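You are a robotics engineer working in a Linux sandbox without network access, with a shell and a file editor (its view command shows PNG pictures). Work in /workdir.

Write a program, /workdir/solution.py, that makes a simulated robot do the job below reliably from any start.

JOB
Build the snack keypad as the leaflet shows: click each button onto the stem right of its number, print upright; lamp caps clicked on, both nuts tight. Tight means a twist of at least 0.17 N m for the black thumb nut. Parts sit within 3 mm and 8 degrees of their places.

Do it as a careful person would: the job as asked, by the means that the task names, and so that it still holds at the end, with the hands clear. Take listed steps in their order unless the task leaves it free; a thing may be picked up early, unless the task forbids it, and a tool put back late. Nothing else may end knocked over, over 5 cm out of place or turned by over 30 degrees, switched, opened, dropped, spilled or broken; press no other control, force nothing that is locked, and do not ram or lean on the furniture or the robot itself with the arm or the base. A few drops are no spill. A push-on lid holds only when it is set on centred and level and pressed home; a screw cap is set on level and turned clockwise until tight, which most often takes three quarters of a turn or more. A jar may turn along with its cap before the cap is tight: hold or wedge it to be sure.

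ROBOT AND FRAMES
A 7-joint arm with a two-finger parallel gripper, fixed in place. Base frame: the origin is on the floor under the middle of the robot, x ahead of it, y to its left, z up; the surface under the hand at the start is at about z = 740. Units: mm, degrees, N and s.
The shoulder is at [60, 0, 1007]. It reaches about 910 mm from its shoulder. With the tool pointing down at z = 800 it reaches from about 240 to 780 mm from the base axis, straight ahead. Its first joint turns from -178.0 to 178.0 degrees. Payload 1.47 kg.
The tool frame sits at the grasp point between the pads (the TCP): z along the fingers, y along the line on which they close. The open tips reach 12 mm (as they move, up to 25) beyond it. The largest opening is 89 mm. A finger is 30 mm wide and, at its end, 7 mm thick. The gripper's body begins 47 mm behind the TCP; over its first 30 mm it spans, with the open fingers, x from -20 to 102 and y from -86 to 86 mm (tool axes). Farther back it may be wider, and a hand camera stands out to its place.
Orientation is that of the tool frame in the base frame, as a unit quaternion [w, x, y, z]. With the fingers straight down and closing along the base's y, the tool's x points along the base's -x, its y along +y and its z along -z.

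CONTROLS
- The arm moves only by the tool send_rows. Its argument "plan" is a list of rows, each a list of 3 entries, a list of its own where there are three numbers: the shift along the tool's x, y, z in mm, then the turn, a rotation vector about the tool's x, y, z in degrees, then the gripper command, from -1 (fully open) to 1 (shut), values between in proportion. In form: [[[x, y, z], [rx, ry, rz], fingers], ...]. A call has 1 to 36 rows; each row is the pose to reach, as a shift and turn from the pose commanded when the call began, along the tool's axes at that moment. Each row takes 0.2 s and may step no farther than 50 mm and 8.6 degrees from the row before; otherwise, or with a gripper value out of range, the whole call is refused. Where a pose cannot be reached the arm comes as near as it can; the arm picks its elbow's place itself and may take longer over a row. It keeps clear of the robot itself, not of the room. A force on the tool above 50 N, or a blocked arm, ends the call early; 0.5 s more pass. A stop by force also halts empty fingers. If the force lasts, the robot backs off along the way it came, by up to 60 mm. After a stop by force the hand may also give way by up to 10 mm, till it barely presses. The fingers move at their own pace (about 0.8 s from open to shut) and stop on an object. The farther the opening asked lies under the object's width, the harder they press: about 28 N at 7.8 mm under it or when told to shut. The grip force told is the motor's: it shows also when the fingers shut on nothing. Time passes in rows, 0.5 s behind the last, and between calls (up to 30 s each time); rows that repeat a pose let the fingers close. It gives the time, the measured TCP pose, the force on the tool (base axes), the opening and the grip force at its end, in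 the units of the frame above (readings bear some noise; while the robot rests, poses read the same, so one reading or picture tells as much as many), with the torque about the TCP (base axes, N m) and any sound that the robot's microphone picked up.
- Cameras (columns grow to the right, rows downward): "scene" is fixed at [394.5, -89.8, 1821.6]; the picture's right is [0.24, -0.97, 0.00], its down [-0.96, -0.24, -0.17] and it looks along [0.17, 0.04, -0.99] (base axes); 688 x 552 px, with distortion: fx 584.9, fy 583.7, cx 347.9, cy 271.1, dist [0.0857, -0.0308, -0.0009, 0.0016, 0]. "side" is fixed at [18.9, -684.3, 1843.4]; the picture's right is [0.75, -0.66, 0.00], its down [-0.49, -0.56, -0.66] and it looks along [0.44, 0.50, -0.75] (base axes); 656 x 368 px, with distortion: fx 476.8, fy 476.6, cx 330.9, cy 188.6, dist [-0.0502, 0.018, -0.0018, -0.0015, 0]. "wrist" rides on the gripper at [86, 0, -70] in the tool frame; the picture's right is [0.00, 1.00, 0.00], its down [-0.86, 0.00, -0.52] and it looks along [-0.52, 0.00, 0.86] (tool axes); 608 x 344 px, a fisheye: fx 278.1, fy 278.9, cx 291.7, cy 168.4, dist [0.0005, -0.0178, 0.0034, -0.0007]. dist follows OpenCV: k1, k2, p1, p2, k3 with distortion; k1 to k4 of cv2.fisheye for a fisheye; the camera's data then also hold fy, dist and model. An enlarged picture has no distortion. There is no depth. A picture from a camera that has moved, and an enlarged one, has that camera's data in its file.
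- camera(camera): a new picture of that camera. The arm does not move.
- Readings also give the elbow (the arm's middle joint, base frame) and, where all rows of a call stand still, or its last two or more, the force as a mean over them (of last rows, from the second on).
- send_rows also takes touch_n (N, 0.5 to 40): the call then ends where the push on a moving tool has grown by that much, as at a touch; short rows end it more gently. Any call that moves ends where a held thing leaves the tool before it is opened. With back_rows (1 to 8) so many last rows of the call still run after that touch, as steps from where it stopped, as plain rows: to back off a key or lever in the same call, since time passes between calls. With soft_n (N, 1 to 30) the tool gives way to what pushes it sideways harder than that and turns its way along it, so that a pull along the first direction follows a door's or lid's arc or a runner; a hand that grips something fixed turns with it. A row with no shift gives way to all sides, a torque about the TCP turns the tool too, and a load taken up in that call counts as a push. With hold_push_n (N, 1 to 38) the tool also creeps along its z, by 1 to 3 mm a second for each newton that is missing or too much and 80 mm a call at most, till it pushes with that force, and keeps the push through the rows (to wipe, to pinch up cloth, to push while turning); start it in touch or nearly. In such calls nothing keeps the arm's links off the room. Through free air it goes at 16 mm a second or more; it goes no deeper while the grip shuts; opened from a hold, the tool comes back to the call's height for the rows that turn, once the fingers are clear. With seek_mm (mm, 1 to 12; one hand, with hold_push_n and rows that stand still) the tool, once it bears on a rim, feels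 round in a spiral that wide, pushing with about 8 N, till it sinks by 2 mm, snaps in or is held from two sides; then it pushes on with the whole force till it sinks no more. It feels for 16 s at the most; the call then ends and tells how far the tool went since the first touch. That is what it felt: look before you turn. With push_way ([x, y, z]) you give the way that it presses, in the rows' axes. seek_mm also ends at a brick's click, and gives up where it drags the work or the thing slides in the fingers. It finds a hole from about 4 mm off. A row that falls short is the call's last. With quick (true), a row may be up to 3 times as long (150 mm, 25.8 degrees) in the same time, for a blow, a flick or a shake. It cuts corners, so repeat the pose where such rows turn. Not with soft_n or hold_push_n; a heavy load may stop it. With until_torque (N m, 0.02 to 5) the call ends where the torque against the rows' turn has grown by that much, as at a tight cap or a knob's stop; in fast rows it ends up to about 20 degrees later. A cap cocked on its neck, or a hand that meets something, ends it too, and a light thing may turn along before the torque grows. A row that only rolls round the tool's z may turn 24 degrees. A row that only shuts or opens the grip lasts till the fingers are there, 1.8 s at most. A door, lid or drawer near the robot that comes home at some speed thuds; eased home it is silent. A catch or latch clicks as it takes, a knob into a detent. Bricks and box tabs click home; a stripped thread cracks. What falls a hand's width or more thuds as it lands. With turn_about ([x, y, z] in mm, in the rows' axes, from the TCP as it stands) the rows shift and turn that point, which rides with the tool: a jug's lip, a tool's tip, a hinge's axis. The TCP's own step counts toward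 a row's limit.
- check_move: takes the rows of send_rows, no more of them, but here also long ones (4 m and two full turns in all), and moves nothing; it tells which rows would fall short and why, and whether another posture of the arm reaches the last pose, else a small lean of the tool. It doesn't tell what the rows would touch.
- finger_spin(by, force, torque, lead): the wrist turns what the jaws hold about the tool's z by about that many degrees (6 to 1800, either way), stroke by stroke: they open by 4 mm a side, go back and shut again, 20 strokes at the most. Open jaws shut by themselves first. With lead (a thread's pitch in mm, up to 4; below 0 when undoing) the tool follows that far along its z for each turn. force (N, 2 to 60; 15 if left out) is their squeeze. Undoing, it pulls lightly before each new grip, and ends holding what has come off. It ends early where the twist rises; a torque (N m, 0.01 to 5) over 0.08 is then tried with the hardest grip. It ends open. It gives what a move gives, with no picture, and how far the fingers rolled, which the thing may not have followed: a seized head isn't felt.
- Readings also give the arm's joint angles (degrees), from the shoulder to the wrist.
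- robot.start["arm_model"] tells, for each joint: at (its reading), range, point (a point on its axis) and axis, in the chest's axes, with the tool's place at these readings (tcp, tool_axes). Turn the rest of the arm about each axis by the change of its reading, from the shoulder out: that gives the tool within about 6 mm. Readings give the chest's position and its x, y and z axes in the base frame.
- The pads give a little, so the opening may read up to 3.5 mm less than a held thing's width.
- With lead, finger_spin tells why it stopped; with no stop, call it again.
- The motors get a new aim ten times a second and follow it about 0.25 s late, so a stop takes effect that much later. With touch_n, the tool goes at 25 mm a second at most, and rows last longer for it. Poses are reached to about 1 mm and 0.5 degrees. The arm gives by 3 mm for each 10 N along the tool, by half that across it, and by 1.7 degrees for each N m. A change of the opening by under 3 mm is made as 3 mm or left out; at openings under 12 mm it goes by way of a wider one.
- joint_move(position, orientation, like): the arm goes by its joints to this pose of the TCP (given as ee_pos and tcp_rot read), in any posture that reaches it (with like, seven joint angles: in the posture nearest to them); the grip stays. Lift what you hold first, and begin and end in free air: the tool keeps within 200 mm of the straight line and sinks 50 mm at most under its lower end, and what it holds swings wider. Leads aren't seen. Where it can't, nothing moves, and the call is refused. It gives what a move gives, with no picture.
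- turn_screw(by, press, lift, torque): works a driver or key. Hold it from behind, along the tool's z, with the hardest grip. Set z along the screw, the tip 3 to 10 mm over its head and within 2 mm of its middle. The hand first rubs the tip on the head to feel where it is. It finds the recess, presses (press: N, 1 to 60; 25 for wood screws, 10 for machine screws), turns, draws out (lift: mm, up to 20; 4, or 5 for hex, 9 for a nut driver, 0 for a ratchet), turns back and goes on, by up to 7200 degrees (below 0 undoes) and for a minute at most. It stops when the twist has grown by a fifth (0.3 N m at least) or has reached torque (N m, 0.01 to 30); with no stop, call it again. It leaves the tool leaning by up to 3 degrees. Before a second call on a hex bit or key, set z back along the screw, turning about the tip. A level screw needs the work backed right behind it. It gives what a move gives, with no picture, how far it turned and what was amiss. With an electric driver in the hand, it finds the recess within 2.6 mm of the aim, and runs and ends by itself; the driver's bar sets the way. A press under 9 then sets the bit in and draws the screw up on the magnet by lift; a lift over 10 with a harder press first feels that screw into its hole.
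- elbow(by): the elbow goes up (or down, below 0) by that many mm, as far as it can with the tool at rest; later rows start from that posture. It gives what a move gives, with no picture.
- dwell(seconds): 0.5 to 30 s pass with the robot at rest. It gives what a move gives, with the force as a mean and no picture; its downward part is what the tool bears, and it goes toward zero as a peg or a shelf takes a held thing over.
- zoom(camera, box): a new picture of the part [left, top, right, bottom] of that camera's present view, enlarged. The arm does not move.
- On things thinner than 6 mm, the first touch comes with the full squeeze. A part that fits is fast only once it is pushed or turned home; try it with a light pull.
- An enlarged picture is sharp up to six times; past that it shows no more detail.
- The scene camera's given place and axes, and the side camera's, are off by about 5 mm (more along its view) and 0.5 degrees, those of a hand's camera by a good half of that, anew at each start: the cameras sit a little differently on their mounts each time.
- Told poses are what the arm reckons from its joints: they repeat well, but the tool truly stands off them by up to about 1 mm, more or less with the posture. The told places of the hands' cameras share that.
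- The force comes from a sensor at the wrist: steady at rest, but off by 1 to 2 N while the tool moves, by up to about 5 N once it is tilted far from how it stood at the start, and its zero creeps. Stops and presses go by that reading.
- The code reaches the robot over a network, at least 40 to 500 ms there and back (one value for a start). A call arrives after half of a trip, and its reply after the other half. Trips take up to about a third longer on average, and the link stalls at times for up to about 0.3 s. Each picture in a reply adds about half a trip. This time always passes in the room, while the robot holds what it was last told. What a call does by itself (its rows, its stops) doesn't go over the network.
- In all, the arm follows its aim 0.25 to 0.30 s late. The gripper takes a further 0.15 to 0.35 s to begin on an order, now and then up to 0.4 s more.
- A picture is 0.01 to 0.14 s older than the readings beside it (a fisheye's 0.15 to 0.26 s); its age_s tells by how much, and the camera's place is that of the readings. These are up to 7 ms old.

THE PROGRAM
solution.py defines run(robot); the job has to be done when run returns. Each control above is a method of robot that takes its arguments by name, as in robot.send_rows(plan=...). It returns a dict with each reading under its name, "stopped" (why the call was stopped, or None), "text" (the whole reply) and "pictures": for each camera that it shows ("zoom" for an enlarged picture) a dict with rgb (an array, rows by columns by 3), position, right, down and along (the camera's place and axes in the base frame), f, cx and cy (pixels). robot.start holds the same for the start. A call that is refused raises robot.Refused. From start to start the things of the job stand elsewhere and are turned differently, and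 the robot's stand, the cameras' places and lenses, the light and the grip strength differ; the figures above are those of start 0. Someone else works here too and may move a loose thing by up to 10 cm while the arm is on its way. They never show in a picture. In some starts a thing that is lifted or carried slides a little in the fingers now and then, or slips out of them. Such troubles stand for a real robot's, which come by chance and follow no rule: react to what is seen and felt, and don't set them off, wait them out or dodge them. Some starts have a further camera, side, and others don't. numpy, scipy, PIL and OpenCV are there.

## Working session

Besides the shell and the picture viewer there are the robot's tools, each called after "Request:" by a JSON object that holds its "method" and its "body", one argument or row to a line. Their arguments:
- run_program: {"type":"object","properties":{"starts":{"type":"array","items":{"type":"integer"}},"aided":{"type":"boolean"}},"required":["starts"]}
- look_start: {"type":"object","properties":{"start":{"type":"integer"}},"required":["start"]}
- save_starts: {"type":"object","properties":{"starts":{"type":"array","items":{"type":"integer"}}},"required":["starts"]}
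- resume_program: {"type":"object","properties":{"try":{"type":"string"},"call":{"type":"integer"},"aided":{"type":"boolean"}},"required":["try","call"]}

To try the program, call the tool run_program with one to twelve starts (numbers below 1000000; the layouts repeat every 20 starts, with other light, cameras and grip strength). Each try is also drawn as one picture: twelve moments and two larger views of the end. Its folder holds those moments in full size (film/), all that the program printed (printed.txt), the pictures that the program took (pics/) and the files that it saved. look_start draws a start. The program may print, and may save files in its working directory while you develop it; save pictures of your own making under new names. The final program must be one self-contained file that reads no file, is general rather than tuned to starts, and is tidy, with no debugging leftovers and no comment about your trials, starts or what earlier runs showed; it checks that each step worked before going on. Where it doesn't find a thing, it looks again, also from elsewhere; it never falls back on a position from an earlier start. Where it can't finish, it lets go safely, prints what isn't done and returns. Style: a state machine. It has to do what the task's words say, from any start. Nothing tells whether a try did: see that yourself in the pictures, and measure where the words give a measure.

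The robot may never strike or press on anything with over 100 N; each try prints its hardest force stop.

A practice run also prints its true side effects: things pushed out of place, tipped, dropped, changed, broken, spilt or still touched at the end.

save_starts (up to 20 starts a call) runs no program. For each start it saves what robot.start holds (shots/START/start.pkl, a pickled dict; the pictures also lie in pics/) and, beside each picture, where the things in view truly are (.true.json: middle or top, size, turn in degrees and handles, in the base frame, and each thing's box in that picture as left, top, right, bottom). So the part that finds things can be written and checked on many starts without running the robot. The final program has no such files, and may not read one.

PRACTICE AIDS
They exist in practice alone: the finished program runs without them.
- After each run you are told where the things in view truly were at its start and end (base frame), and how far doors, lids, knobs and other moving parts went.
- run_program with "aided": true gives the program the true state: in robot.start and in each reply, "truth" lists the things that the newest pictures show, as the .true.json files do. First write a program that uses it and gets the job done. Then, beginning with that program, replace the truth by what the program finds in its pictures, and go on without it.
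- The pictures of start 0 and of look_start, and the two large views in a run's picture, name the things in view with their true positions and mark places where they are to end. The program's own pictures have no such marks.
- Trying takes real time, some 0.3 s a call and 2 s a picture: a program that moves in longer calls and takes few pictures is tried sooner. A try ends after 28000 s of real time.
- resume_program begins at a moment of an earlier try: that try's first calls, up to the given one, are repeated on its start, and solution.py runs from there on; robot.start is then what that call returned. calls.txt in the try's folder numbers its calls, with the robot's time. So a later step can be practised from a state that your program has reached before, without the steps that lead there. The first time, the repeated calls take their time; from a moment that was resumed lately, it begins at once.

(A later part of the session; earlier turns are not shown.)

```bash
cd /workdir && cat src/50_bench.py src/25_kit.py; cat dev/debug.py; cat dev/show.sh
```

```text
# ---------------------------------------------------------------- what is in the way

PAD_HALF = 15.0
TIP = 25.3  # how far the fingertips reach beyond the TCP when they hold a part


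def tip_reach(opening):
    return float(np.interp(opening, (22, 36, 64, 89), (TIP, 24.5, 20.5, 12)))


@functools.lru_cache
def hand_spheres(opening):
    """The hand as rows of x, y, z and radius in the tool's frame."""
    tip, inner = tip_reach(opening), opening / 2
    knuckles = [(0, y, z, 15) for y, z in np.linspace((inner + 8, tip - 42), (max(54, inner + 33), -38), 4)]
    half = np.array([
        *itertools.product(np.linspace(-PAD_HALF, PAD_HALF, 7), (inner, inner + 7), tip - np.r_[0, 6, 12, 20, 30], [0]),
        *itertools.product((-9, -3, 3, 9), [inner + 14], tip - np.r_[12, 20, 28], [0]),
        *knuckles,
        *itertools.product((-22, 0, 22), (12, 38), (-62, -88), [22]),
        *itertools.product((55, 84), [18], [-88], [20]),
        (104, 22, -88, 14), (98, 22, -74, 9), (-46, 18, -104, 24), (0, 0, -135, 52), (0, 0, -190, 55), (0, 0, -250, 62)])
    return np.vstack([half, half * [1, -1, 1, 1]])


def spheres_at(pose, spheres):
    return np.column_stack([pose.place(spheres[:, :3]), spheres[:, 3]])


def prism(middle, top, half=(0, 0), radius=0.0, yaw=0.0):
    """An upright solid with a rounded rectangle for its outline."""
    return [middle[0], middle[1], top, half[0], half[1], radius, np.radians(yaw)]


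def gap(spheres, prisms):
    """The least distance between spheres and prisms; below 0 where they overlap."""
    if not len(prisms):
        return np.inf
    x, y, top, half_x, half_y, radius, yaw = np.array(prisms).T
    dx, dy, above = spheres[:, :1] - x, spheres[:, 1:2] - y, spheres[:, 2:3] - top
    u, v = abs(dx * np.cos(yaw) + dy * np.sin(yaw)) - half_x, abs(dy * np.cos(yaw) - dx * np.sin(yaw)) - half_y
    aside = np.hypot(np.maximum(u, 0), np.maximum(v, 0)) + np.minimum(np.maximum(u, v), 0) - radius
    apart = np.where((aside > 0) & (above > 0), np.hypot(aside, above), np.maximum(aside, above))
    return float(np.min(apart - spheres[:, 3:]))


class Space:
    """The floors and things round the hand, and the leaflet that leans back behind the mat."""

    def __init__(self, floors, things, leaflet_foot):
        self.floors, self.things, self.leaflet_foot = np.array(floors), np.array(things), leaflet_foot

    def room(self, spheres, over_floor=1.0):
        """How far spheres stay from all things; below 0 if they come too near a floor."""
        if gap(spheres, self.floors) < over_floor:
            return -1.0
        leaflet = self.leaflet_foot.local(spheres[:, :3]) @ unit(np.array([-1, 0, 0.36])) - spheres[:, 3]
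        return min(gap(spheres, self.things), leaflet.min())

    def hand_room(self, pose, *openings):
        return min(self.room(spheres_at(pose, hand_spheres(round(opening)))) for opening in openings)


@dataclass(eq=False)
class Part:
    """A loose part. Its kind and a button's label are known once it was seen from close by."""
    colour: str
    pose: Pose
    kind: Kind = None
    label: str = None

    def outline(self):
        if self.kind is None:
            return prism(self.pose.at, self.pose.at[2] + 14, radius=16)
        steep, radius = abs(self.pose.axis[2]), self.kind.radius
        half = self.kind.half * np.hypot(*self.pose.axis[:2]), radius * (1 - steep)
        return prism(self.pose.at, self.pose.at[2] + self.kind.height(self.pose.axis), half, radius * steep,
                     bearing(self.pose.axis))

    def could_be(self, name):
        return self.colour == COLOURS[name] and self.kind in (None, KINDS[name]) and self.label in (None, name)


class Bench:
    """What is known of the places of all things."""

    def __init__(self, board, mat, mat_half):
        self.board, self.mat, self.mat_half = board, mat, mat_half
        self.plate = None
        self.parts, self.fitted, self.clutter, self.rails, self.false_spots = [], [], [], [], []

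    def height(self, over_board):
        return self.board.at[2] + over_board

    def post(self, name):
        """The pose of the foot of a part's stem or stud."""
        return self.board @ Pose(np.array([*{**SEATS, **STUDS}[name], 0.0]))

    def seat(self, name):
        """The pose of a part once it is fitted."""
        if name == "plate":
            return self.board @ Pose(UP * PLATE_TOP)
        return self.post(name).shifted(UP * ((PLATE_TOP if name in STUDS else SEATED_FOOT) + KINDS[name].half))

    def floors(self):
        panels = [prism(p.at, p.at[2], PLATE_HALF, yaw=p.yaw) for p in (self.board, self.plate) if p]
        return [prism(self.mat.at, self.height(TABLE_TOP), radius=1e4),
                prism(self.mat.at, self.height(MAT_TOP), self.mat_half, 1.0, self.mat.yaw), *panels]

    def floors_near(self, point, within=0.0):
        """The heights of the floors under a point or that close beside it, lowest first."""
        return sorted(floor[2] for floor in self.floors() if gap(np.array([[*point[:2], 0, 0]]), [floor]) < within)

    def space(self, without=None, seat=None):
        """What is in the hand's way, but for the part that it handles and the seat that it is for."""
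        def on_board(x, y, top, half=(0, 0), radius=0.0):
            return prism(self.board.place((x, y, 0)), self.height(top), half, radius, self.board.yaw)

        things = [part.outline() for part in self.parts if part is not without] + self.clutter + self.rails
        for side in (-1, 1):
            things += [on_board(side * 73, 0, WALL_TOP, (2, 115)), on_board(0, side * 113, WALL_TOP, (75, 2))]
        for name, (x, y) in {**SEATS, **STUDS}.items():
            if name in self.fitted:
                things.append(Part(COLOURS[name], self.seat(name), KINDS[name]).outline())
            elif name != seat:
                things.append(on_board(x, y, STUD_TOP if name in STUDS else STEM_TOP, radius=6))
        if self.plate and seat != "plate":
            handle = self.plate.place((*HANDLE, HANDLE_TOP))
            things.append(prism(handle, handle[2], HANDLE_HALF, yaw=self.plate.yaw))
        return Space(self.floors(), things, self.mat @ Pose(EX * (self.mat_half[0] + 10)))

    def free_spots(self, part):
        """Level places well away from all other things, nearest to the part and the board first."""
        space = self.space(without=part)
        grid = sheet(self.mat @ Pose(EX * -70), self.mat_half[0] + 20, self.mat_half[1] - 60, 20).reshape(-1, 3)
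        spots = [np.array([*point[:2], self.floors_near(point)[-1]]) for point in grid
                 if self.floors_near(point, 45) == self.floors_near(point, -45)
                 and gap(np.array([[*point[:2], 0, 0]]), space.things) > 55]
        return sorted((spot for spot in spots if spot[2] < self.height(MAT_TOP + 1)),
                      key=lambda spot: np.linalg.norm(spot - part.pose.at) + np.linalg.norm(spot - self.board.at))

    def over_panel(self, chart, with_plate=True):
        """Which cells of a map show the board or the loose plate."""
        over = np.zeros(chart.covered.shape, bool)
        for panel in filter(None, (self.board, with_plate and self.plate)):
            for z in (panel.at[2] + WALL_TOP, self.height(MAT_TOP)):
                over |= np.all(abs(panel.local(chart.views[0].at_height(chart.points, z))[..., :2])
                               < np.add(PLATE_HALF, 2), axis=-1)
        return over

    def on_table(self, points):
        x, y, _ = np.moveaxis(self.mat.local(points), -1, 0)
        return (x < self.mat_half[0] + 5) & (x > -self.mat_half[0] - 235) & (abs(y + 25) < self.mat_half[1] + 85)

    def note(self, chart, lost_colour=None):
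        """Brings the loose parts up to date with a map; the panels are searched only for a lost colour."""
        def middle(point):
            return chart.views[0].at_height(point, self.floors_near(point)[-1] + 10)

        def beside(point, others, distance):
            return any(np.linalg.norm((point - other)[:2]) < distance for other in others)

        table = self.on_table(chart.points)
        spots = chart.spots(table & ~self.over_panel(chart), set(COLOURS.values()))
        if lost_colour:
            spots += chart.spots(table & self.over_panel(chart, lost_colour != "white"), [lost_colour])
        taken = [self.seat(name).at for name in self.fitted] + self.false_spots
        spots = [(colour, middle(point)) for colour, point in spots if not beside(middle(point), taken, 12)
                 and gap(np.array([[*point[:2], 0, 0]]), self.clutter) > 0]
        for part in list(self.parts):
            same = [s for s in spots if s[0] == part.colour and beside(s[1], [part.pose.at], 9 if part.kind else 16)]
            spots = [s for s in spots if not any(s is other for other in same)]
            if same and part.kind is None:
                part.pose = Pose(same[0][1])
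            elif not same and chart.shows_around(part.pose.at) and part.pose.at[2] < self.height(0):
                self.parts.remove(part)
        known = [part.pose.at for part in self.parts]
        self.parts += [Part(colour, Pose(point)) for colour, point in spots if not beside(point, known, 17)]

    def confirm(self, part):
        """Keeps a part that was seen from close by, in place of whatever a map made of it."""
        self.parts = [other for other in self.parts if np.linalg.norm(other.pose.at - part.pose.at) > 15] + [part]

    def note_large_things(self, chart):
        """Finds the plate, while it is loose, and anything else that is big, in a map of the whole table."""
        if "plate" not in self.fitted:
            height = self.height(RAIL_TOP + PLATE_THICK)
            self.plate = chart.panel("white", PLATE, height, self.on_table(chart.points)) or self.plate
        near_mat = np.all(abs(self.mat.local(chart.points)[..., :2]) < self.mat_half + [0, 250], axis=-1)
        boxes = [chart.rectangle(cells, self.height(MAT_TOP))
                 for cells in chart.clutter(near_mat & ~self.over_panel(chart))]
        self.clutter = [prism(pose.at, self.height(TABLE_TOP + 70), half, 5, pose.yaw) for pose, half in boxes]

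    def note_mat_edge(self, views):
        edges = Shape(block((*-self.mat_half, TABLE_TOP - MAT_TOP), (*self.mat_half, 0), spacing=1.5))
        self.mat, _ = fit_shape(views, edges, self.mat, (3, 3, 0.01, 0.01, 0.01, 0.01), reaches=(2, 1, 0.5))


# ---------------------------------------------------------------- the kit
# Places are in the frame of the circuit board's top face: x toward its top row, y to the left.

NUMBERS = [str(n) for n in range(1, 13)]
SEATS = {"red cap": (55, 66), "green cap": (55, 36), "C": (55, -57),
         **{name: (20 - 36 * (k // 4), 57 - 38 * (k % 4)) for k, name in enumerate(NUMBERS)}}
STUDS = {"left nut": (-8, 101), "right nut": (-8, -101)}
BASE_TOP, STEM_TOP, WALL_TOP, STUD_TOP = 3.0, 10.0, 8.0, 24.0
SEATED_FOOT, PLATE_TOP = 2.7, 10.5
STEPS = [*SEATS, "plate", *STUDS]


def stem_edges(x=0.0, y=0.0, count=32):
    """A stem on its square base."""
    profile = [(0, BASE_TOP, 0), (3.2, BASE_TOP, 0), (3.2, 8.8, 1), (2, STEM_TOP, 1), (0, STEM_TOP, 0)]
    return block((x - 6, y - 6, 0), (x + 6, y + 6, BASE_TOP)) + lathe(profile, (x, y, 0), count)


STEM = Shape(stem_edges())
STUD = Shape(lathe([(3, PLATE_TOP + 1, 0), (3, 22.4, 0), (2, STUD_TOP, 1), (0, STUD_TOP, 0)], count=32))


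@dataclass(eq=False)
class Kind:
    """A round part. Its frame lies at its middle, z toward its top and x toward the top of its print."""
    name: str
    radius: float
    half: float      # half its height
    straight: float  # its side is straight up to here
    lifts: tuple     # how far over its foot the fingertips may end when it is fitted
    shape: Shape

    def height(self, axis):
        """How far it reaches over and under its middle when its axis points some way."""
        return self.half * abs(axis[2]) + self.radius * np.hypot(*axis[:2])


BUTTON = Kind("button", 11, 9.5, 8, (8,),
              Shape(lathe([(0, -9.5, 0), (4.8, -9.5, 1), (11, -9.5, 1), (11, 8, 1), (9.45, 9.7, 1), (0, 9.7, 0)])))
CAP = Kind("cap", 7.5, 9.75, 5.25, (5.5, 7.5),
           Shape(lathe([(0, -9.75, 0), (4.8, -9.75, 1), (7, -9.75, 1), (7.5, -9.25, 0), (7.5, 5.25, 0), (6, 8.25, 0),
                        (3, 9.75, 0), (0, 9.75, 0)], count=48)))
NUT = Kind("nut", 11.8, 8.6, 8, (4,),
           Shape(lathe([(0, -8.5, 0), (4.4, -8.5, 1), (11.8, -8.5, 1), (11.8, 8.2, 1), (10.4, 9, 0), (0, 9, 0)])))

COLOURS = {"red cap": "red", "green cap": "green", "C": "red", "left nut": "black", "right nut": "black",
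           **{name: ("blue", "white", "yellow")[k // 4] for k, name in enumerate(NUMBERS)}}
KINDS = {name: CAP if "cap" in name else NUT if "nut" in name else BUTTON for name in COLOURS}


def board_shape(fitted=()):
    """The stems of the board, and the tops of the parts that already cover some of them."""
    def top_edges(kind, x, y):
        side, top = SEATED_FOOT + kind.half + kind.straight, SEATED_FOOT + 2 * kind.half
        profile = [(kind.radius, side - 4, 0), (kind.radius, side, 0), (kind.radius - top + side, top, 1), (0, top, 0)]
        return lathe(profile, (x, y, 0), 32)

    return Shape(*[top_edges(KINDS[name], *seat) if name in fitted else stem_edges(*seat, count=16)
                   for name, seat in SEATS.items()])


BOARD = board_shape()

# The plate's frame is the board's, raised to the plate's top face.
PLATE_HALF, PLATE_THICK = (75, 115), 3.0
HANDLE, HANDLE_HALF, HANDLE_TOP = (55, -8), (9, 26), 17.0
RAIL_TOP, MAT_TOP, TABLE_TOP = -10.0, -24.0, -32.0
TABLE_HEIGHT = 740.0
MAT_TONES = (-0.3, 0.02)


def hole_edges(x, y, radius):
    return lathe([(radius + 1, -PLATE_THICK, 0), (radius, -PLATE_THICK, 0), (radius, 0, 0), (radius + 1, 0, 0)],
                 (x, y, 0), count=round(3 * radius))


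PLATE = Shape(block((-PLATE_HALF[0], -PLATE_HALF[1], -PLATE_THICK), (*PLATE_HALF, 0), spacing=3),
              *[hole_edges(*seat, KINDS[name].radius + 1) for name, seat in SEATS.items()],
              *[hole_edges(*stud, 4) for stud in STUDS.values()])


# ---- development logging (not part of the final program)
import pickle, time, traceback
np.set_printoptions(precision=2, suppress=True, linewidth=200)
LOG = []
_out = open('dbg.txt', 'w'); _print = print
def print(*a, **k):
    if len(a) == 1 and not a[0].startswith(' ') and 'call' not in a[0] and (': ' in a[0] or 'built' in a[0]): _print(a[0][:110]); a = ('!! ' + a[0],)
    _print(*a, file=_out, flush=True)
STOP_AFTER = None
def P(p):
    return None if p is None else f"{np.round(p.at,1)} lean{p.lean:.1f} yaw{p.yaw:.0f} ax{bearing(p.axis):.0f}"
def _spy(name, show):
    f = globals()[name]
    def g(*a, **k):
        r = f(*a, **k); show(a, r); return r
    globals()[name] = g
def _pack(v):
    return dict(png=cv2.imencode('.jpg', v.rgb, [cv2.IMWRITE_JPEG_QUALITY, 96])[1], at=v.camera.at, rot=v.camera.rot, f=v.focal, mid=v.middle, cast=JOB.arm.casts['wrist'].copy())
def _log(tag, views, **k):
    LOG.append(dict(tag=tag, step=JOB.name, views=[_pack(v) for v in views], **k))
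def _pp(p): return None if p is None else (p.at, p.rot)
def _loc(a, r):
    print('   locate', a[2], r[0].name, r[1], P(r[2]), np.array(r[3]))
    _log('locate', a[0], colour=a[2], kind=r[0].name, label=r[1], pose=_pp(r[2]), match=r[3], floors=a[3], board=_pp(JOB.bench.board), mat=_pp(JOB.bench.mat), mat_half=JOB.bench.mat_half, guesses=[(k.name, _pp(p)) for k, p in a[1]], near=JOB.part.pose.at)
_spy('locate', _loc)
_spy('calibrate', lambda a, r: (print('   calib', r[0].at, turn_vector(r[0].rot), P(r[1]), round(r[2], 2)), _log('calib', a[0], kind='board', guess=_pp(a[1]), pose=_pp(r[1]))))
def _mh(a, r):
    s, m = nudged(a[0], a[1].kind, a[2], a[1].colour, 1.5); print('   hold', 'OK' if r else 'BAD', s.at - a[2].at, 'tip %.1f' % angle_between(_fit([a[0]], a[1].kind.shape, s, (1, 1, 0.01, 4, 4, 0.01), a[1].colour)[0].axis, a[2].axis), 'm %.2f' % m, r and 'dyaw %.1f' % wrap(r.yaw - a[2].yaw))
    _log('hold', [a[0]], colour=a[1].colour, kind=a[1].kind.name, pose=_pp(r), guess=_pp(a[2]))
_spy('measure_hold', _mh)
def _nu(a, r):
    if __import__('sys')._getframe(2).f_code.co_name == 'pick':
        print('   seen', r[0].at - a[2].at, 'm %.2f' % r[1]); _log('pick', [a[0]], colour=a[3], kind=a[1].name, pose=_pp(r[0]), guess=_pp(a[2]))
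_spy('nudged', _nu)
_fit = fit_shape
def fit_shape(views, shape, guess, spread, colour=None, reaches=(1.5, 1, 0.6, 0.4, 0.25, 0.2)):
    r = _fit(views, shape, guess, spread, colour, reaches)
    import sys
    who = sys._getframe(1).f_code.co_name
    if who in ('pick', 'align', 'verify', 'refind_board', 'note_mat_edge'):
        kind = next((k for k in (BUTTON, CAP, NUT) if k.shape is shape), None)
        sname = kind.name if kind else next((n for n in ('STEM', 'STUD', 'PLATE') if globals()[n] is shape), 'mat')
        print('   fit', who, sname, r[0].at - guess.at, turn_vector(r[0].rot @ guess.rot.T), f'score {r[1]:.2f}', kind and f'agree {agreement(views[0], kind, r[0], colour):.2f}')
        _log(who, views, kind=sname, colour=colour, pose=_pp(r[0]), guess=_pp(guess))
    return r
def _mp(a, r):
    who = __import__('sys')._getframe(2).f_code.co_name
    print('   plate', who, P(r), r and 'm %.2f' % _fit(a[0], PLATE, r, (0.01,) * 6, reaches=(0.4,))[1], r and JOB.bench.seat('plate').local(r.at))
    _log(who, a[0], kind='PLATE', colour=None, pose=_pp(r or a[1][0]), guess=_pp(a[1][0]))
_spy('measure_plate', _mp)
def _ps(a, r):
    print('   post', r, r is not None and 'm %.2f' % _fit([a[0]], a[1], a[2].shifted(r), (0.01,) * 6, reaches=(0.2,))[1])
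    _log('align', [a[0]], kind='STUD' if a[1] is STUD else 'STEM', colour=None, pose=_pp(a[2].shifted(0 if r is None else r)), guess=_pp(a[2]))
_spy('post_shift', _ps)
def _rp(a, r):
    if __import__('sys')._getframe(2).f_code.co_name == 'verify': print('   REPORT', JOB.bench.seat(JOB.name).local(r[1].at), r[0], 'yaw %.1f' % wrap(r[1].yaw - JOB.bench.board.yaw))
_spy('read_print', _rp)
class Spy:
    def __init__(s, r): s.r = r; s.n = 0
    def __getattr__(s, k):
        v = getattr(s.r, k)
        if k in ('start', 'Refused') or not callable(v): return v
        def f(**a):
            s.n += 1
            try: r = v(**a)
            except s.r.Refused as e: print('    ', s.n, k, 'REFUSED', e, np.round(a.get('position', 0)), np.round(a.get('like', 0)), JOB.arm.angles); raise
            opts = {q: w for q, w in a.items() if q not in ('plan', 'position', 'orientation', 'like', 'box', 'camera')}
            opts.pop('push_way', 0)
            if k not in ('zoom', 'dwell') and (r.get('stopped') or r.get('heard') or (set(opts) - {'touch_n'} and opts.get('soft_n') != 3) or STATE[0] in ('click', 'screw', 'lay_plate', 'press_on_top', 'take_off')):
                print('    ', s.n, k, opts, r['ee_pos'], 'F', r['contact_force'], 'T', r['wrist_torque'], 'w', r['grip_width'], (r['stopped'] or '')[:90 if k == 'send_rows' else 300], r.get('heard', ''), r.get('fingers rolled', ''))
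            return r
        return f
STATE = ['']
def _state(name):
    f = getattr(Job, name)
    def g(self):
        STATE[0] = name; t = time.process_time(); n = self.robot.n
        print(f'{name} [{self.left_to_do[:1]}] call {n} t={self.arm.reading["time"]:.0f}')
        r = f(self)
        if name == 'plan' and self.move: print('   move', self.part.colour, 'fits' if self.move.fits else 'restage', P(self.move.pick), '->', P(self.move.release), f'cpu {time.process_time()-t:.1f}')
        if name in ('calibrate', 'search'): print('   parts', [(p.colour, *np.round(p.pose.at[:2]).astype(int).tolist()) for p in self.bench.parts], 'plate', P(self.bench.plate), 'clutter', np.round(self.bench.clutter).tolist(), self.arm.casts)
        if name == 'pick' and self.held is not None: print('   held', P(self.held), 'w', self.arm.width, 'q', np.round(self.arm.angles))
        if name == 'align': print('   release', P(self.move.release), 'offset', self.arm.offset)
        if name == 'step_done' and STOP_AFTER and self.bench.fitted[-1] == STOP_AFTER: return None
        return r
    setattr(Job, name, g)
for _n in 'find_board calibrate search examine plan pick set_down align click screw verify step_done find_plate lift_plate lay_plate put_back_plate refind_board recover give_up finish press_on_top take_off'.split():
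    if hasattr(Job, _n): _state(_n)
def run(robot):
    global JOB
    JOB = Job(Spy(robot))
    try: JOB.run()
    except Exception: traceback.print_exc(file=__import__('sys').stdout)
    pickle.dump(LOG, open('log.pkl', 'wb'))
    _print('END', JOB.left_to_do[:1], 'calls', JOB.robot.n, 'cpu', round(time.process_time()), 't', JOB.arm.reading['time'])
#!/bin/bash
# show.sh run-glob [regex]
for d in /workdir/runs/$1; do echo "=== $(basename $d)"; grep -E "${2:-.}" $d/dbg.txt | sed 's/stopped in row [0-9]*: the force on the tool changed by as much.*pos/TOUCH/; s/\[\[//; s/\]\]//' | cut -c1-${3:-220}; done
```

```bash
cd /workdir && head -60 runs/023_start200/dbg.txt | cut -c1-230; echo ...; tail -30 runs/023_start200/dbg.txt | cut -c1-230
```

```text
find_board [['red cap']] call 0 t=0
calibrate [['red cap']] call 6 t=5
   calib [ 0.84  2.2  -1.18] [-0.03 -0.16 -0.01] [659.5 -21.2 772.1] lean0.0 yaw0 ax-141 0.13
   parts [('yellow', 688, -174), ('yellow', 778, -281), ('red', 581, 121), ('green', 599, 170), ('yellow', 628, -252), ('yellow', 564, -168), ('red', 443, 60), ('blue', 674, -243), ('blue', 691, -393), ('black', 442, 328), ('black
examine [['red cap']] call 24 t=29
   locate red button C [583.5 120.8 757.6] lean0.0 yaw-27 ax14 [1.08 0.97]
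examine [['red cap']] call 31 t=40
     32 joint_move REFUSED it found no way there; nothing moved [380.  44. 841.] [-47. -39.  61. 161.  55.  43. -47.] [12.9 37.5  0.1 83.5 -0.8 79.  -1.5]
   locate red cap None [444.8  60.8 747.6] lean90.0 yaw11 ax101 [0.67 0.75]
plan [['red cap']] call 40 t=51
   move red restage [442.7  71.6 768.5] lean172.0 yaw101 ax-79 -> [469.4  24.3 769.3] lean118.0 yaw75 ax75 cpu 0.6
pick [['red cap']] call 40 t=51
   seen [ 0.48 -0.77 -0.  ] m 0.67
   held [-7.6  0.  21.4] lean98.0 yaw92 ax0 w 14.8 q [ 14.   1.  -0. 144. -14.  36. -76.]
set_down [['red cap']] call 48 t=66
     55 send_rows {'touch_n': 1.5} [469.4, 25.1, 767.5] F [0.2, 0.2, 0.0] T [0.01, 0.0, -0.01] w 14.8 stopped in row 5: the force on the tool changed by as much as was asked; the commanded pos  
examine [['red cap']] call 57 t=81
   locate red cap None [471.1  33.9 749.8] lean0.0 yaw-0 ax-140 [0.66 0.68]
plan [['red cap']] call 64 t=88
   move red fits [471.1  33.9 772.9] lean180.0 yaw6 ax40 -> [714.4  44.8 807.6] lean180.0 yaw0 ax39 cpu 0.7
pick [['red cap']] call 64 t=88
   seen [-0.24 -0.2  -0.  ] m 0.65
   held [-0.2  0.  23.1] lean179.5 yaw6 ax93 w 14.8 q [  5.   4.   0. 140.  -1.  36.  -0.]
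align [['red cap']] call 72 t=101
   hold OK [-0.24 -0.49  0.  ] tip 1.3 m 0.71 dyaw -0.0
   post [ 0.19 -0.21  0.  ] m 0.81
   release [715.1  45.3 807.6] lean179.5 yaw0 ax-93 offset [ 0.42 -0.56  0.19]
click [['red cap']] call 75 t=104
     76 send_rows {'touch_n': 4} [715.0, 45.8, 823.2] F [0.0, 0.4, 0.0] T [-0.06, 0.0, -0.01] w 14.8   
     77 send_rows {'touch_n': 4} [714.9, 46.1, 820.3] F [0.1, 0.3, -0.2] T [-0.05, 0.03, -0.01] w 14.8   
     78 send_rows {'touch_n': 4} [714.1, 45.7, 817.1] F [0.0, 0.2, -0.1] T [-0.02, 0.0, -0.01] w 14.8   
     79 send_rows {'touch_n': 2} [714.8, 45.5, 808.6] F [0.0, 0.1, 0.3] T [-0.01, 0.05, -0.01] w 14.8 stopped in row 7: the force on the tool changed by as much as was asked; the commanded pos  
     80 send_rows {'hold_push_n': 14, 'soft_n': 1.75} [714.5, 45.4, 807.5] F [-2.3, -0.1, 13.1] T [-0.03, 0.01, -0.01] w 14.8  snap 
     81 send_rows {'hold_push_n': 2, 'soft_n': 1} [714.6, 45.4, 807.5] F [0.7, 0.8, 3.2] T [-0.03, -0.08, -0.03] w 14.8   
     82 send_rows {} [712.8, 45.8, 804.0] F [-0.1, 0.1, -0.3] T [-0.01, -0.01, -0.01] w 19.6   
     83 send_rows {} [713.1, 45.6, 849.1] F [0.1, 0.3, -0.1] T [-0.03, 0.01, -0.02] w 19.6   
verify [['red cap']] call 83 t=118
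   fit verify cap [-0.09  0.05  0.75] [ 0.01 -0.11  0.  ] score 0.88 agree 0.74
step_done [['red cap']] call 84 t=118
examine [['green cap']] call 84 t=118
   locate green cap None [598.5 168.9 755.6] lean90.0 yaw-16 ax-106 [0.79 0.73 0.89]
plan [['green cap']] call 94 t=131
   move green restage [595.5 158.3 776.5] lean172.0 yaw-106 ax74 -> [562.8 211.7 777.3] lean118.0 yaw-49 ax-49 cpu 0.5
pick [['green cap']] call 94 t=131
   seen [ 0.08 -0.36 -0.  ] m 0.75
   held [-8.6  0.  21.3] lean98.1 yaw-92 ax-0 w 14.8 q [ 11.  25.   4. 111.   8.  41. 114.]
set_down [['green cap']] call 102 t=146
     109 send_rows {'touch_n': 1.5} [564.0, 211.7, 776.2] F [0.1, 0.2, 0.4] T [-0.01, -0.02, -0.04] w 14.8 stopped in row 5: the force on the tool changed by as much as was asked; the commanded pos  
examine [['green cap']] call 111 t=161
   locate green cap None [569.8 203.6 757.8] lean0.0 yaw-0 ax159 [0.81 0.04]
search [['green cap']] call 120 t=172
   parts [('yellow', 688, -174), ('yellow', 778, -281), ('red', 584, 121), ('yellow', 628, -252), ('yellow', 564, -168), ('blue', 674, -243), ('blue', 691, -393), ('black', 443, 329), ('black', 784, -55), ('white', 630, -355), ('w
examine [['green cap']] call 126 t=176
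   locate green cap None [548.  298.1 757.8] lean0.0 yaw0 ax-8 [0.79 0.78]
   fit note_mat_edge mat [ 2.14  0.   -0.  ] [-0. -0. -0.] score 0.87 None
plan [['green cap']] call 133 t=187
   move green restage [556.6 303.1 777.4] lean180.0 yaw30 ax0 -> [584.6 223.7 777.4] lean180.0 yaw23 ax0 cpu 1.0
pick [['green cap']] call 133 t=187
   seen [-0.46 -0.07 -0.  ] m 0.75
   held [-10.2  -0.   19. ] lean180.0 yaw30 ax-179 w 14.8 q [ 31.  31.   1. 100.  -0.  50.   2.]
...
pick [['green cap']] call 441 t=608
   seen [-0.26 -0.31 -0.  ] m 0.74
   held [-10.2   0.   19.1] lean179.7 yaw15 ax34 w 14.8 q [ 22.  28.  -1. 105.   0.  47.   6.]
set_down [['green cap']] call 449 t=621
     454 send_rows {'touch_n': 1.5} [585.1, 204.4, 776.3] F [-0.3, 0.0, 0.2] T [0.0, -0.03, 0.0] w 14.8 stopped in row 5: the force on the tool changed by as much as was asked; the commanded pos  
examine [['green cap']] call 456 t=632
   locate green cap None [575.4 200.1 757.8] lean0.0 yaw0 ax76 [0.8  0.76]
plan [['green cap']] call 463 t=638
   move green restage [585.1 202.7 777.4] lean180.0 yaw15 ax0 -> [584.7 203.4 777.4] lean180.0 yaw21 ax0 cpu 0.9
pick [['green cap']] call 463 t=638
   seen [-0.09 -0.12 -0.  ] m 0.74
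   held [-10.1   0.   19.9] lean179.7 yaw15 ax71 w 14.8 q [ 21.  28.   0. 105.  -0.  48.   6.]
set_down [['green cap']] call 471 t=651
     476 send_rows {'touch_n': 1.5} [585.1, 204.5, 777.3] F [-0.4, 0.1, 0.3] T [-0.02, -0.04, -0.01] w 14.8 stopped in row 5: the force on the tool changed by as much as was asked; the commanded pos  
examine [['green cap']] call 478 t=661
   locate green cap None [575.7 200.4 757.8] lean0.0 yaw0 ax58 [0.8  0.76]
plan [['green cap']] call 485 t=668
   move green restage [585.4 203.  777.4] lean180.0 yaw15 ax0 -> [584.7 203.4 777.4] lean180.0 yaw21 ax0 cpu 1.0
pick [['green cap']] call 485 t=668
   seen [ 0.01 -0.4  -0.  ] m 0.74
   held [-9.8  0.  19.3] lean179.7 yaw15 ax-82 w 14.8 q [ 20.  28.   1. 105.  -0.  48.   6.]
set_down [['green cap']] call 493 t=681
     498 send_rows {'touch_n': 1.5} [584.8, 204.0, 776.8] F [-0.1, 0.0, 0.0] T [-0.01, -0.01, -0.01] w 14.8 stopped in row 4: the force on the tool changed by as much as was asked; the commanded pos  
examine [['green cap']] call 500 t=691
   locate green cap None [575.2 199.7 757.8] lean0.0 yaw-0 ax-171 [0.8  0.75]
plan [['green cap']] call 507 t=698
!! green cap: it could not be brought to its seat
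   move green restage [585.4 203.  777.4] lean180.0 yaw15 ax0 -> [584.7 203.4 777.4] lean180.0 yaw21 ax0 cpu 0.0
give_up [['green cap']] call 507 t=698
Not done: green cap, C, 1, 2, 3, 4, 5, 6, 7, 8, 9, 10, 11, 12, plate, left nut, right nut
```

```bash
cd /workdir && cat runs/023_start207/dbg.txt | cut -c1-260; tail -30 runs/023_start207/calls.txt | cut -c1-250; ls runs/023_start207 runs/023_start207/film
```

```text
find_board [['red cap']] call 0 t=0
calibrate [['red cap']] call 6 t=5
   calib [2.   0.05 4.39] [-0.01  0.1  -0.05] [610.6 -70.2 772.1] lean0.0 yaw0 ax19 0.12
   parts [('yellow', 452, -205), ('yellow', 580, -299), ('yellow', 683, -219), ('blue', 456, -291), ('red', 488, 47), ('yellow', 632, -351), ('red', 489, 100), ('green', 441, 205), ('blue', 629, -476), ('blue', 645, -307), ('blue', 360, -362), ('white', 578, -
examine [['red cap']] call 24 t=29
   locate red cap None [488.6  48.7 755.6] lean90.0 yaw-80 ax10 [0.87 0.72 0.92]
   fit note_mat_edge mat [1.59 0.   0.  ] [ 0.  0. -0.] score 0.46 None
plan [['red cap']] call 34 t=44
   move red restage [499.4  50.5 776.5] lean172.0 yaw10 ax-170 -> [430.1  11.1 769.3] lean118.0 yaw104 ax104 cpu 0.6
pick [['red cap']] call 34 t=44
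   seen [-0.49 -0.07 -0.  ] m 0.72
   held [-8.3  0.  21.3] lean97.7 yaw63 ax-0 w 14.8 q [  4.  12.   2. 126.  -1.  49.  -2.]
set_down [['red cap']] call 42 t=61
     49 send_rows {'touch_n': 1.5} [429.4, 12.0, 767.6] F [-0.3, -0.5, 0.3] T [0.03, 0.01, -0.03] w 14.8 stopped in row 5: the force on the tool changed by as much as was asked; the commanded pos  
examine [['red cap']] call 51 t=78
   locate red cap None [428.2  20.4 749.8] lean0.0 yaw-0 ax-85 [0.67 0.68]
plan [['red cap']] call 58 t=86
   move red fits [428.2  20.4 772.9] lean180.0 yaw6 ax95 -> [665.4  -4.2 807.6] lean180.0 yaw0 ax-161 cpu 0.6
pick [['red cap']] call 58 t=86
   seen [-0.46 -0.32  0.  ] m 0.65
   held [-0.6 -0.  23.6] lean179.6 yaw6 ax-31 w 14.8 q [  2.  -4.   1. 150.   0.  34.  -3.]
align [['red cap']] call 66 t=99
   hold OK [-0.75 -0.67  0.  ] tip 1.0 m 0.70 dyaw 0.0
   post [ 0.18 -0.41  0.  ] m 0.81
   release [666.8  -4.  808.2] lean179.6 yaw0 ax31 offset [ 1.52 -0.3   0.08]
click [['red cap']] call 69 t=102
     70 send_rows {'touch_n': 4} [665.9, -4.1, 824.7] F [0.0, -0.4, 0.1] T [0.05, 0.01, 0.0] w 14.8   
     71 send_rows {'touch_n': 4} [665.1, -3.7, 820.3] F [-0.5, -0.4, -0.4] T [0.04, -0.08, 0.0] w 14.8   
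     72 send_rows {'touch_n': 4} [665.1, -3.6, 817.2] F [0.0, -0.4, -0.1] T [0.06, 0.01, 0.0] w 14.8   
     73 send_rows {'touch_n': 2} [665.3, -3.7, 812.2] F [-0.5, -0.8, 0.3] T [0.1, -0.01, 0.0] w 14.8 stopped in row 5: the force on the tool changed by as much as was asked; the commanded pos  
     74 send_rows {'hold_push_n': 4, 'soft_n': 1} [664.9, -3.6, 808.5] F [-2.0, -0.8, 4.6] T [0.05, 0.02, 0.0] w 14.8   
     75 send_rows {'hold_push_n': 14, 'soft_n': 1.75} [664.4, -4.0, 807.5] F [-2.8, -0.5, 14.8] T [0.05, 0.08, -0.01] w 14.8  snap 
     76 send_rows {'hold_push_n': 2, 'soft_n': 1} [664.3, -4.0, 807.5] F [0.1, -1.0, 4.2] T [0.06, 0.05, -0.02] w 14.8   
     77 send_rows {} [664.4, -3.9, 807.5] F [0.0, -0.3, -0.2] T [0.05, 0.0, 0.0] w 19.6   
     78 send_rows {} [662.9, -3.7, 849.2] F [-0.3, -0.1, -0.3] T [0.01, -0.03, -0.02] w 19.6   
verify [['red cap']] call 78 t=119
   fit verify cap [-0.13  0.05  0.64] [ 0.07 -0.02  0.  ] score 0.86 agree 0.74
step_done [['red cap']] call 79 t=119
examine [['green cap']] call 79 t=119
   locate green cap None [442.2 208.1 747.6] lean90.0 yaw76 ax166 [0.8  0.79 0.88]
plan [['green cap']] call 89 t=132
   move green restage [431.5 210.7 768.5] lean172.0 yaw166 ax-14 -> [414.1 197.4 769.3] lean118.0 yaw-43 ax-43 cpu 0.5
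pick [['green cap']] call 89 t=132
   seen [ 0.45  0.44 -0.  ] m 0.79
!! green cap: the fingers closed to 0.0 mm instead of 15.0 mm
recover [['green cap']] call 96 t=145
examine [['green cap']] call 98 t=149
examine [['green cap']] call 101 t=152
   locate green cap None [443.4 261.6 747.6] lean90.0 yaw-26 ax-116 [0.81 0.75 0.89]
plan [['green cap']] call 111 t=166
   move green restage [438.6 251.7 768.5] lean172.0 yaw-116 ax64 -> [510.3 190.4 777.3] lean118.0 yaw-13 ax-13 cpu 0.5
pick [['green cap']] call 111 t=166
   seen [ 0.01  0.46 -0.  ] m 0.77
   held [-7.9  0.  21.6] lean98.0 yaw-94 ax0 w 14.8 q [ 31.   8.   2. 138.   8.  27. 142.]
set_down [['green cap']] call 119 t=182
!! green cap: there is no clear way for the hand
recover [['green cap']] call 122 t=186
refind_board [['green cap']] call 123 t=189
   fit refind_board mat [ 0.04 -0.05  0.  ] [0.   0.   0.01] score 0.89 None
set_down [['green cap']] call 132 t=199
!! green cap: there is no clear way for the hand
recover [['green cap']] call 135 t=204
set_down [['green cap']] call 136 t=207
!! green cap: there is no clear way for the hand
recover [['green cap']] call 139 t=212
set_down [['green cap']] call 140 t=214
!! green cap: there is no clear way for the hand
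recover [['green cap']] call 143 t=218
refind_board [['green cap']] call 144 t=219
   fit refind_board mat [-0.03 -0.04 -0.  ] [ 0.    0.   -0.03] score 0.89 None
set_down [['green cap']] call 153 t=228
!! green cap: there is no clear way for the hand
recover [['green cap']] call 156 t=232
set_down [['green cap']] call 157 t=235
!! green cap: there is no clear way for the hand
recover [['green cap']] call 160 t=240
set_down [['green cap']] call 161 t=243
!! green cap: there is no clear way for the hand
recover [['green cap']] call 164 t=246
refind_board [['green cap']] call 165 t=247
   fit refind_board mat [0.22 0.06 0.  ] [0. 0. 0.] score 0.89 None
set_down [['green cap']] call 174 t=257
!! green cap: there is no clear way for the hand
recover [['green cap']] call 177 t=262
set_down [['green cap']] call 178 t=265
!! green cap: there is no clear way for the hand
give_up [['green cap']] call 181 t=270
     183 send_rows {} [434.1, -53.3, 1080.3] F [-0.4, -0.3, 0.1] T [0.03, -0.05, 0.02] w 23.3  thud 
Not done: green cap, C, 1, 2, 3, 4, 5, 6, 7, 8, 9, 10, 11, 12, plate, left nut, right nut
155 230.5 s send_rows
156 232.4 s send_rows
157 235.2 s send_rows
158 236.8 s send_rows
159 238.0 s send_rows
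160 239.9 s send_rows
161 242.8 s send_rows
162 244.3 s send_rows
163 245.1 s send_rows
164 246.0 s send_rows
165 246.9 s send_rows
166 249.6 s joint_move
167 250.7 s dwell
168 250.9 s zoom
169 251.1 s zoom
170 251.2 s zoom
171 251.4 s zoom
172 255.7 s joint_move
173 256.8 s dwell
174 256.9 s zoom
175 259.4 s send_rows
176 260.6 s send_rows
177 262.5 s send_rows
178 265.4 s send_rows
179 266.9 s send_rows
180 268.1 s send_rows
181 270.0 s send_rows
182 280.8 s send_rows
183 282.5 s send_rows
184 284.8 s send_rows
runs/023_start207:
calls.txt
dbg.txt
film
film.png
log.pkl
pics
printed.txt
solution.py

runs/023_start207/film:
00_0s.png
01_16s.png
02_39s.png
03_58s.png
04_78s.png
05_96s.png
06_122s.png
07_146s.png
08_174s.png
09_204s.png
10_256s.png
11_285s.png
```

```bash
cd /workdir && grep -E "^   parts" runs/023_start200/dbg.txt; sed -n 60,100p runs/023_start200/dbg.txt | cut -c1-200; cat runs/023_start200/printed.txt | tail -20
```

```text
   parts [('yellow', 688, -174), ('yellow', 778, -281), ('red', 581, 121), ('green', 599, 170), ('yellow', 628, -252), ('yellow', 564, -168), ('red', 443, 60), ('blue', 674, -243), ('blue', 691, -393), ('black', 442, 328), ('black', 784, -55), ('white', 630, -354), ('white', 628, -301), ('white', 570, -306), ('blue', 564, -244), ('white', 629, -199), ('blue', 553, -351)] plate [705.6 266.1 765.1] lean0.0 yaw0 ax-130 clutter [[664.0, -578.0, 810.0, 55.0, 102.0, 5.0, -2.0]] {'wrist': array([ 0.02, -0.01]), 'scene': array([-0.01, -0.  ])}
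   parts [('yellow', 688, -174), ('yellow', 778, -281), ('red', 584, 121), ('yellow', 628, -252), ('yellow', 564, -168), ('blue', 674, -243), ('blue', 691, -393), ('black', 443, 329), ('black', 784, -55), ('white', 630, -355), ('white', 628, -301), ('white', 570, -306), ('blue', 564, -244), ('white', 629, -199), ('blue', 553, -351), ('green', 547, 301), ('green', 718, 27)] plate [705.6 266.1 765.1] lean0.0 yaw0 ax-130 clutter [[664.0, -578.0, 810.0, 55.0, 102.0, 5.0, -2.0]] {'wrist': array([ 0.02, -0.01]), 'scene': array([-0.01, -0.  ])}
   held [-10.2  -0.   19. ] lean180.0 yaw30 ax-179 w 14.8 q [ 31.  31.   1. 100.  -0.  50.   2.]
set_down [['green cap']] call 141 t=200
     146 send_rows {'touch_n': 1.5} [584.0, 224.7, 776.5] F [-0.2, 0.0, 0.3] T [-0.03, -0.04, -0.01] w 14.8 stopped in row 5: the force on the tool changed by as much as was asked; the commanded pos  
examine [['green cap']] call 148 t=211
   locate green cap None [575.  219.8 757.8] lean0.0 yaw-0 ax155 [0.8  0.75]
plan [['green cap']] call 155 t=217
   move green restage [583.6 224.8 777.4] lean180.0 yaw30 ax0 -> [584.7 203.4 777.4] lean180.0 yaw21 ax0 cpu 1.1
pick [['green cap']] call 155 t=217
   seen [ 0.   -0.09 -0.  ] m 0.72
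   held [-10.2   0.   19.3] lean179.6 yaw30 ax49 w 14.8 q [ 23.  29.   1. 103.  -1.  48.  -6.]
set_down [['green cap']] call 163 t=231
     168 send_rows {'touch_n': 1.5} [585.0, 203.9, 776.9] F [-0.1, 0.1, -0.1] T [0.0, -0.05, 0.0] w 14.8 stopped in row 5: the force on the tool changed by as much as was asked; the commanded pos  
examine [['green cap']] call 170 t=241
   locate green cap None [575.7 199.5 757.8] lean0.0 yaw0 ax62 [0.8  0.76]
plan [['green cap']] call 177 t=248
   move green restage [585.3 202.1 777.4] lean180.0 yaw15 ax0 -> [584.7 203.4 777.4] lean180.0 yaw21 ax0 cpu 1.1
pick [['green cap']] call 177 t=248
   seen [-0.23 -0.14  0.  ] m 0.74
   held [-9.9  0.  19.2] lean179.6 yaw15 ax26 w 14.8 q [ 21.  27.   0. 105.  -0.  47.   6.]
set_down [['green cap']] call 185 t=261
     190 send_rows {'touch_n': 1.5} [584.6, 203.7, 776.9] F [-0.3, 0.3, 0.0] T [-0.01, -0.06, -0.01] w 14.8 stopped in row 5: the force on the tool changed by as much as was asked; the commanded pos  
examine [['green cap']] call 192 t=271
   locate green cap None [575.4 199.4 757.8] lean0.0 yaw0 ax83 [0.81 0.76]
plan [['green cap']] call 199 t=278
   move green restage [585.1 202.  777.4] lean180.0 yaw15 ax0 -> [584.7 203.4 777.4] lean180.0 yaw21 ax0 cpu 1.1
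pick [['green cap']] call 199 t=278
   seen [-0.05 -0.16 -0.  ] m 0.74
   held [-10.5   0.   19.3] lean179.7 yaw15 ax34 w 14.8 q [ 21.  27.   1. 105.  -1.  47.   6.]
set_down [['green cap']] call 207 t=291
     212 send_rows {'touch_n': 1.5} [585.9, 204.0, 776.9] F [-0.5, 0.3, 0.1] T [-0.03, -0.06, -0.01] w 14.8 stopped in row 5: the force on the tool changed by as much as was asked; the commanded pos  
examine [['green cap']] call 214 t=302
   locate green cap None [576.6 199.3 757.8] lean0.0 yaw0 ax60 [0.79 0.76]
plan [['green cap']] call 221 t=308
   move green restage [586.2 201.9 777.4] lean180.0 yaw15 ax0 -> [584.7 203.4 777.4] lean180.0 yaw21 ax0 cpu 1.0
pick [['green cap']] call 221 t=308
   seen [-0.34  0.19 -0.  ] m 0.74
   held [-9.7 -0.  20.1] lean179.9 yaw15 ax-172 w 14.8 q [ 20.  28.   1. 105.  -1.  48.   6.]
set_down [['green cap']] call 229 t=321
     234 send_rows {'touch_n': 1.5} [584.8, 203.9, 777.4] F [-0.3, 0.1, 0.2] T [-0.02, -0.01, -0.02] w 14.8 stopped in row 5: the force on the tool changed by as much as was asked; the commanded pos  
examine [['green cap']] call 236 t=331
   locate green cap None [576.  199.4 757.8] lean0.0 yaw-0 ax106 [0.8  0.75]
green cap: it could not be brought to its seat
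END ['green cap'] calls 509 cpu 58 t 702.0
```

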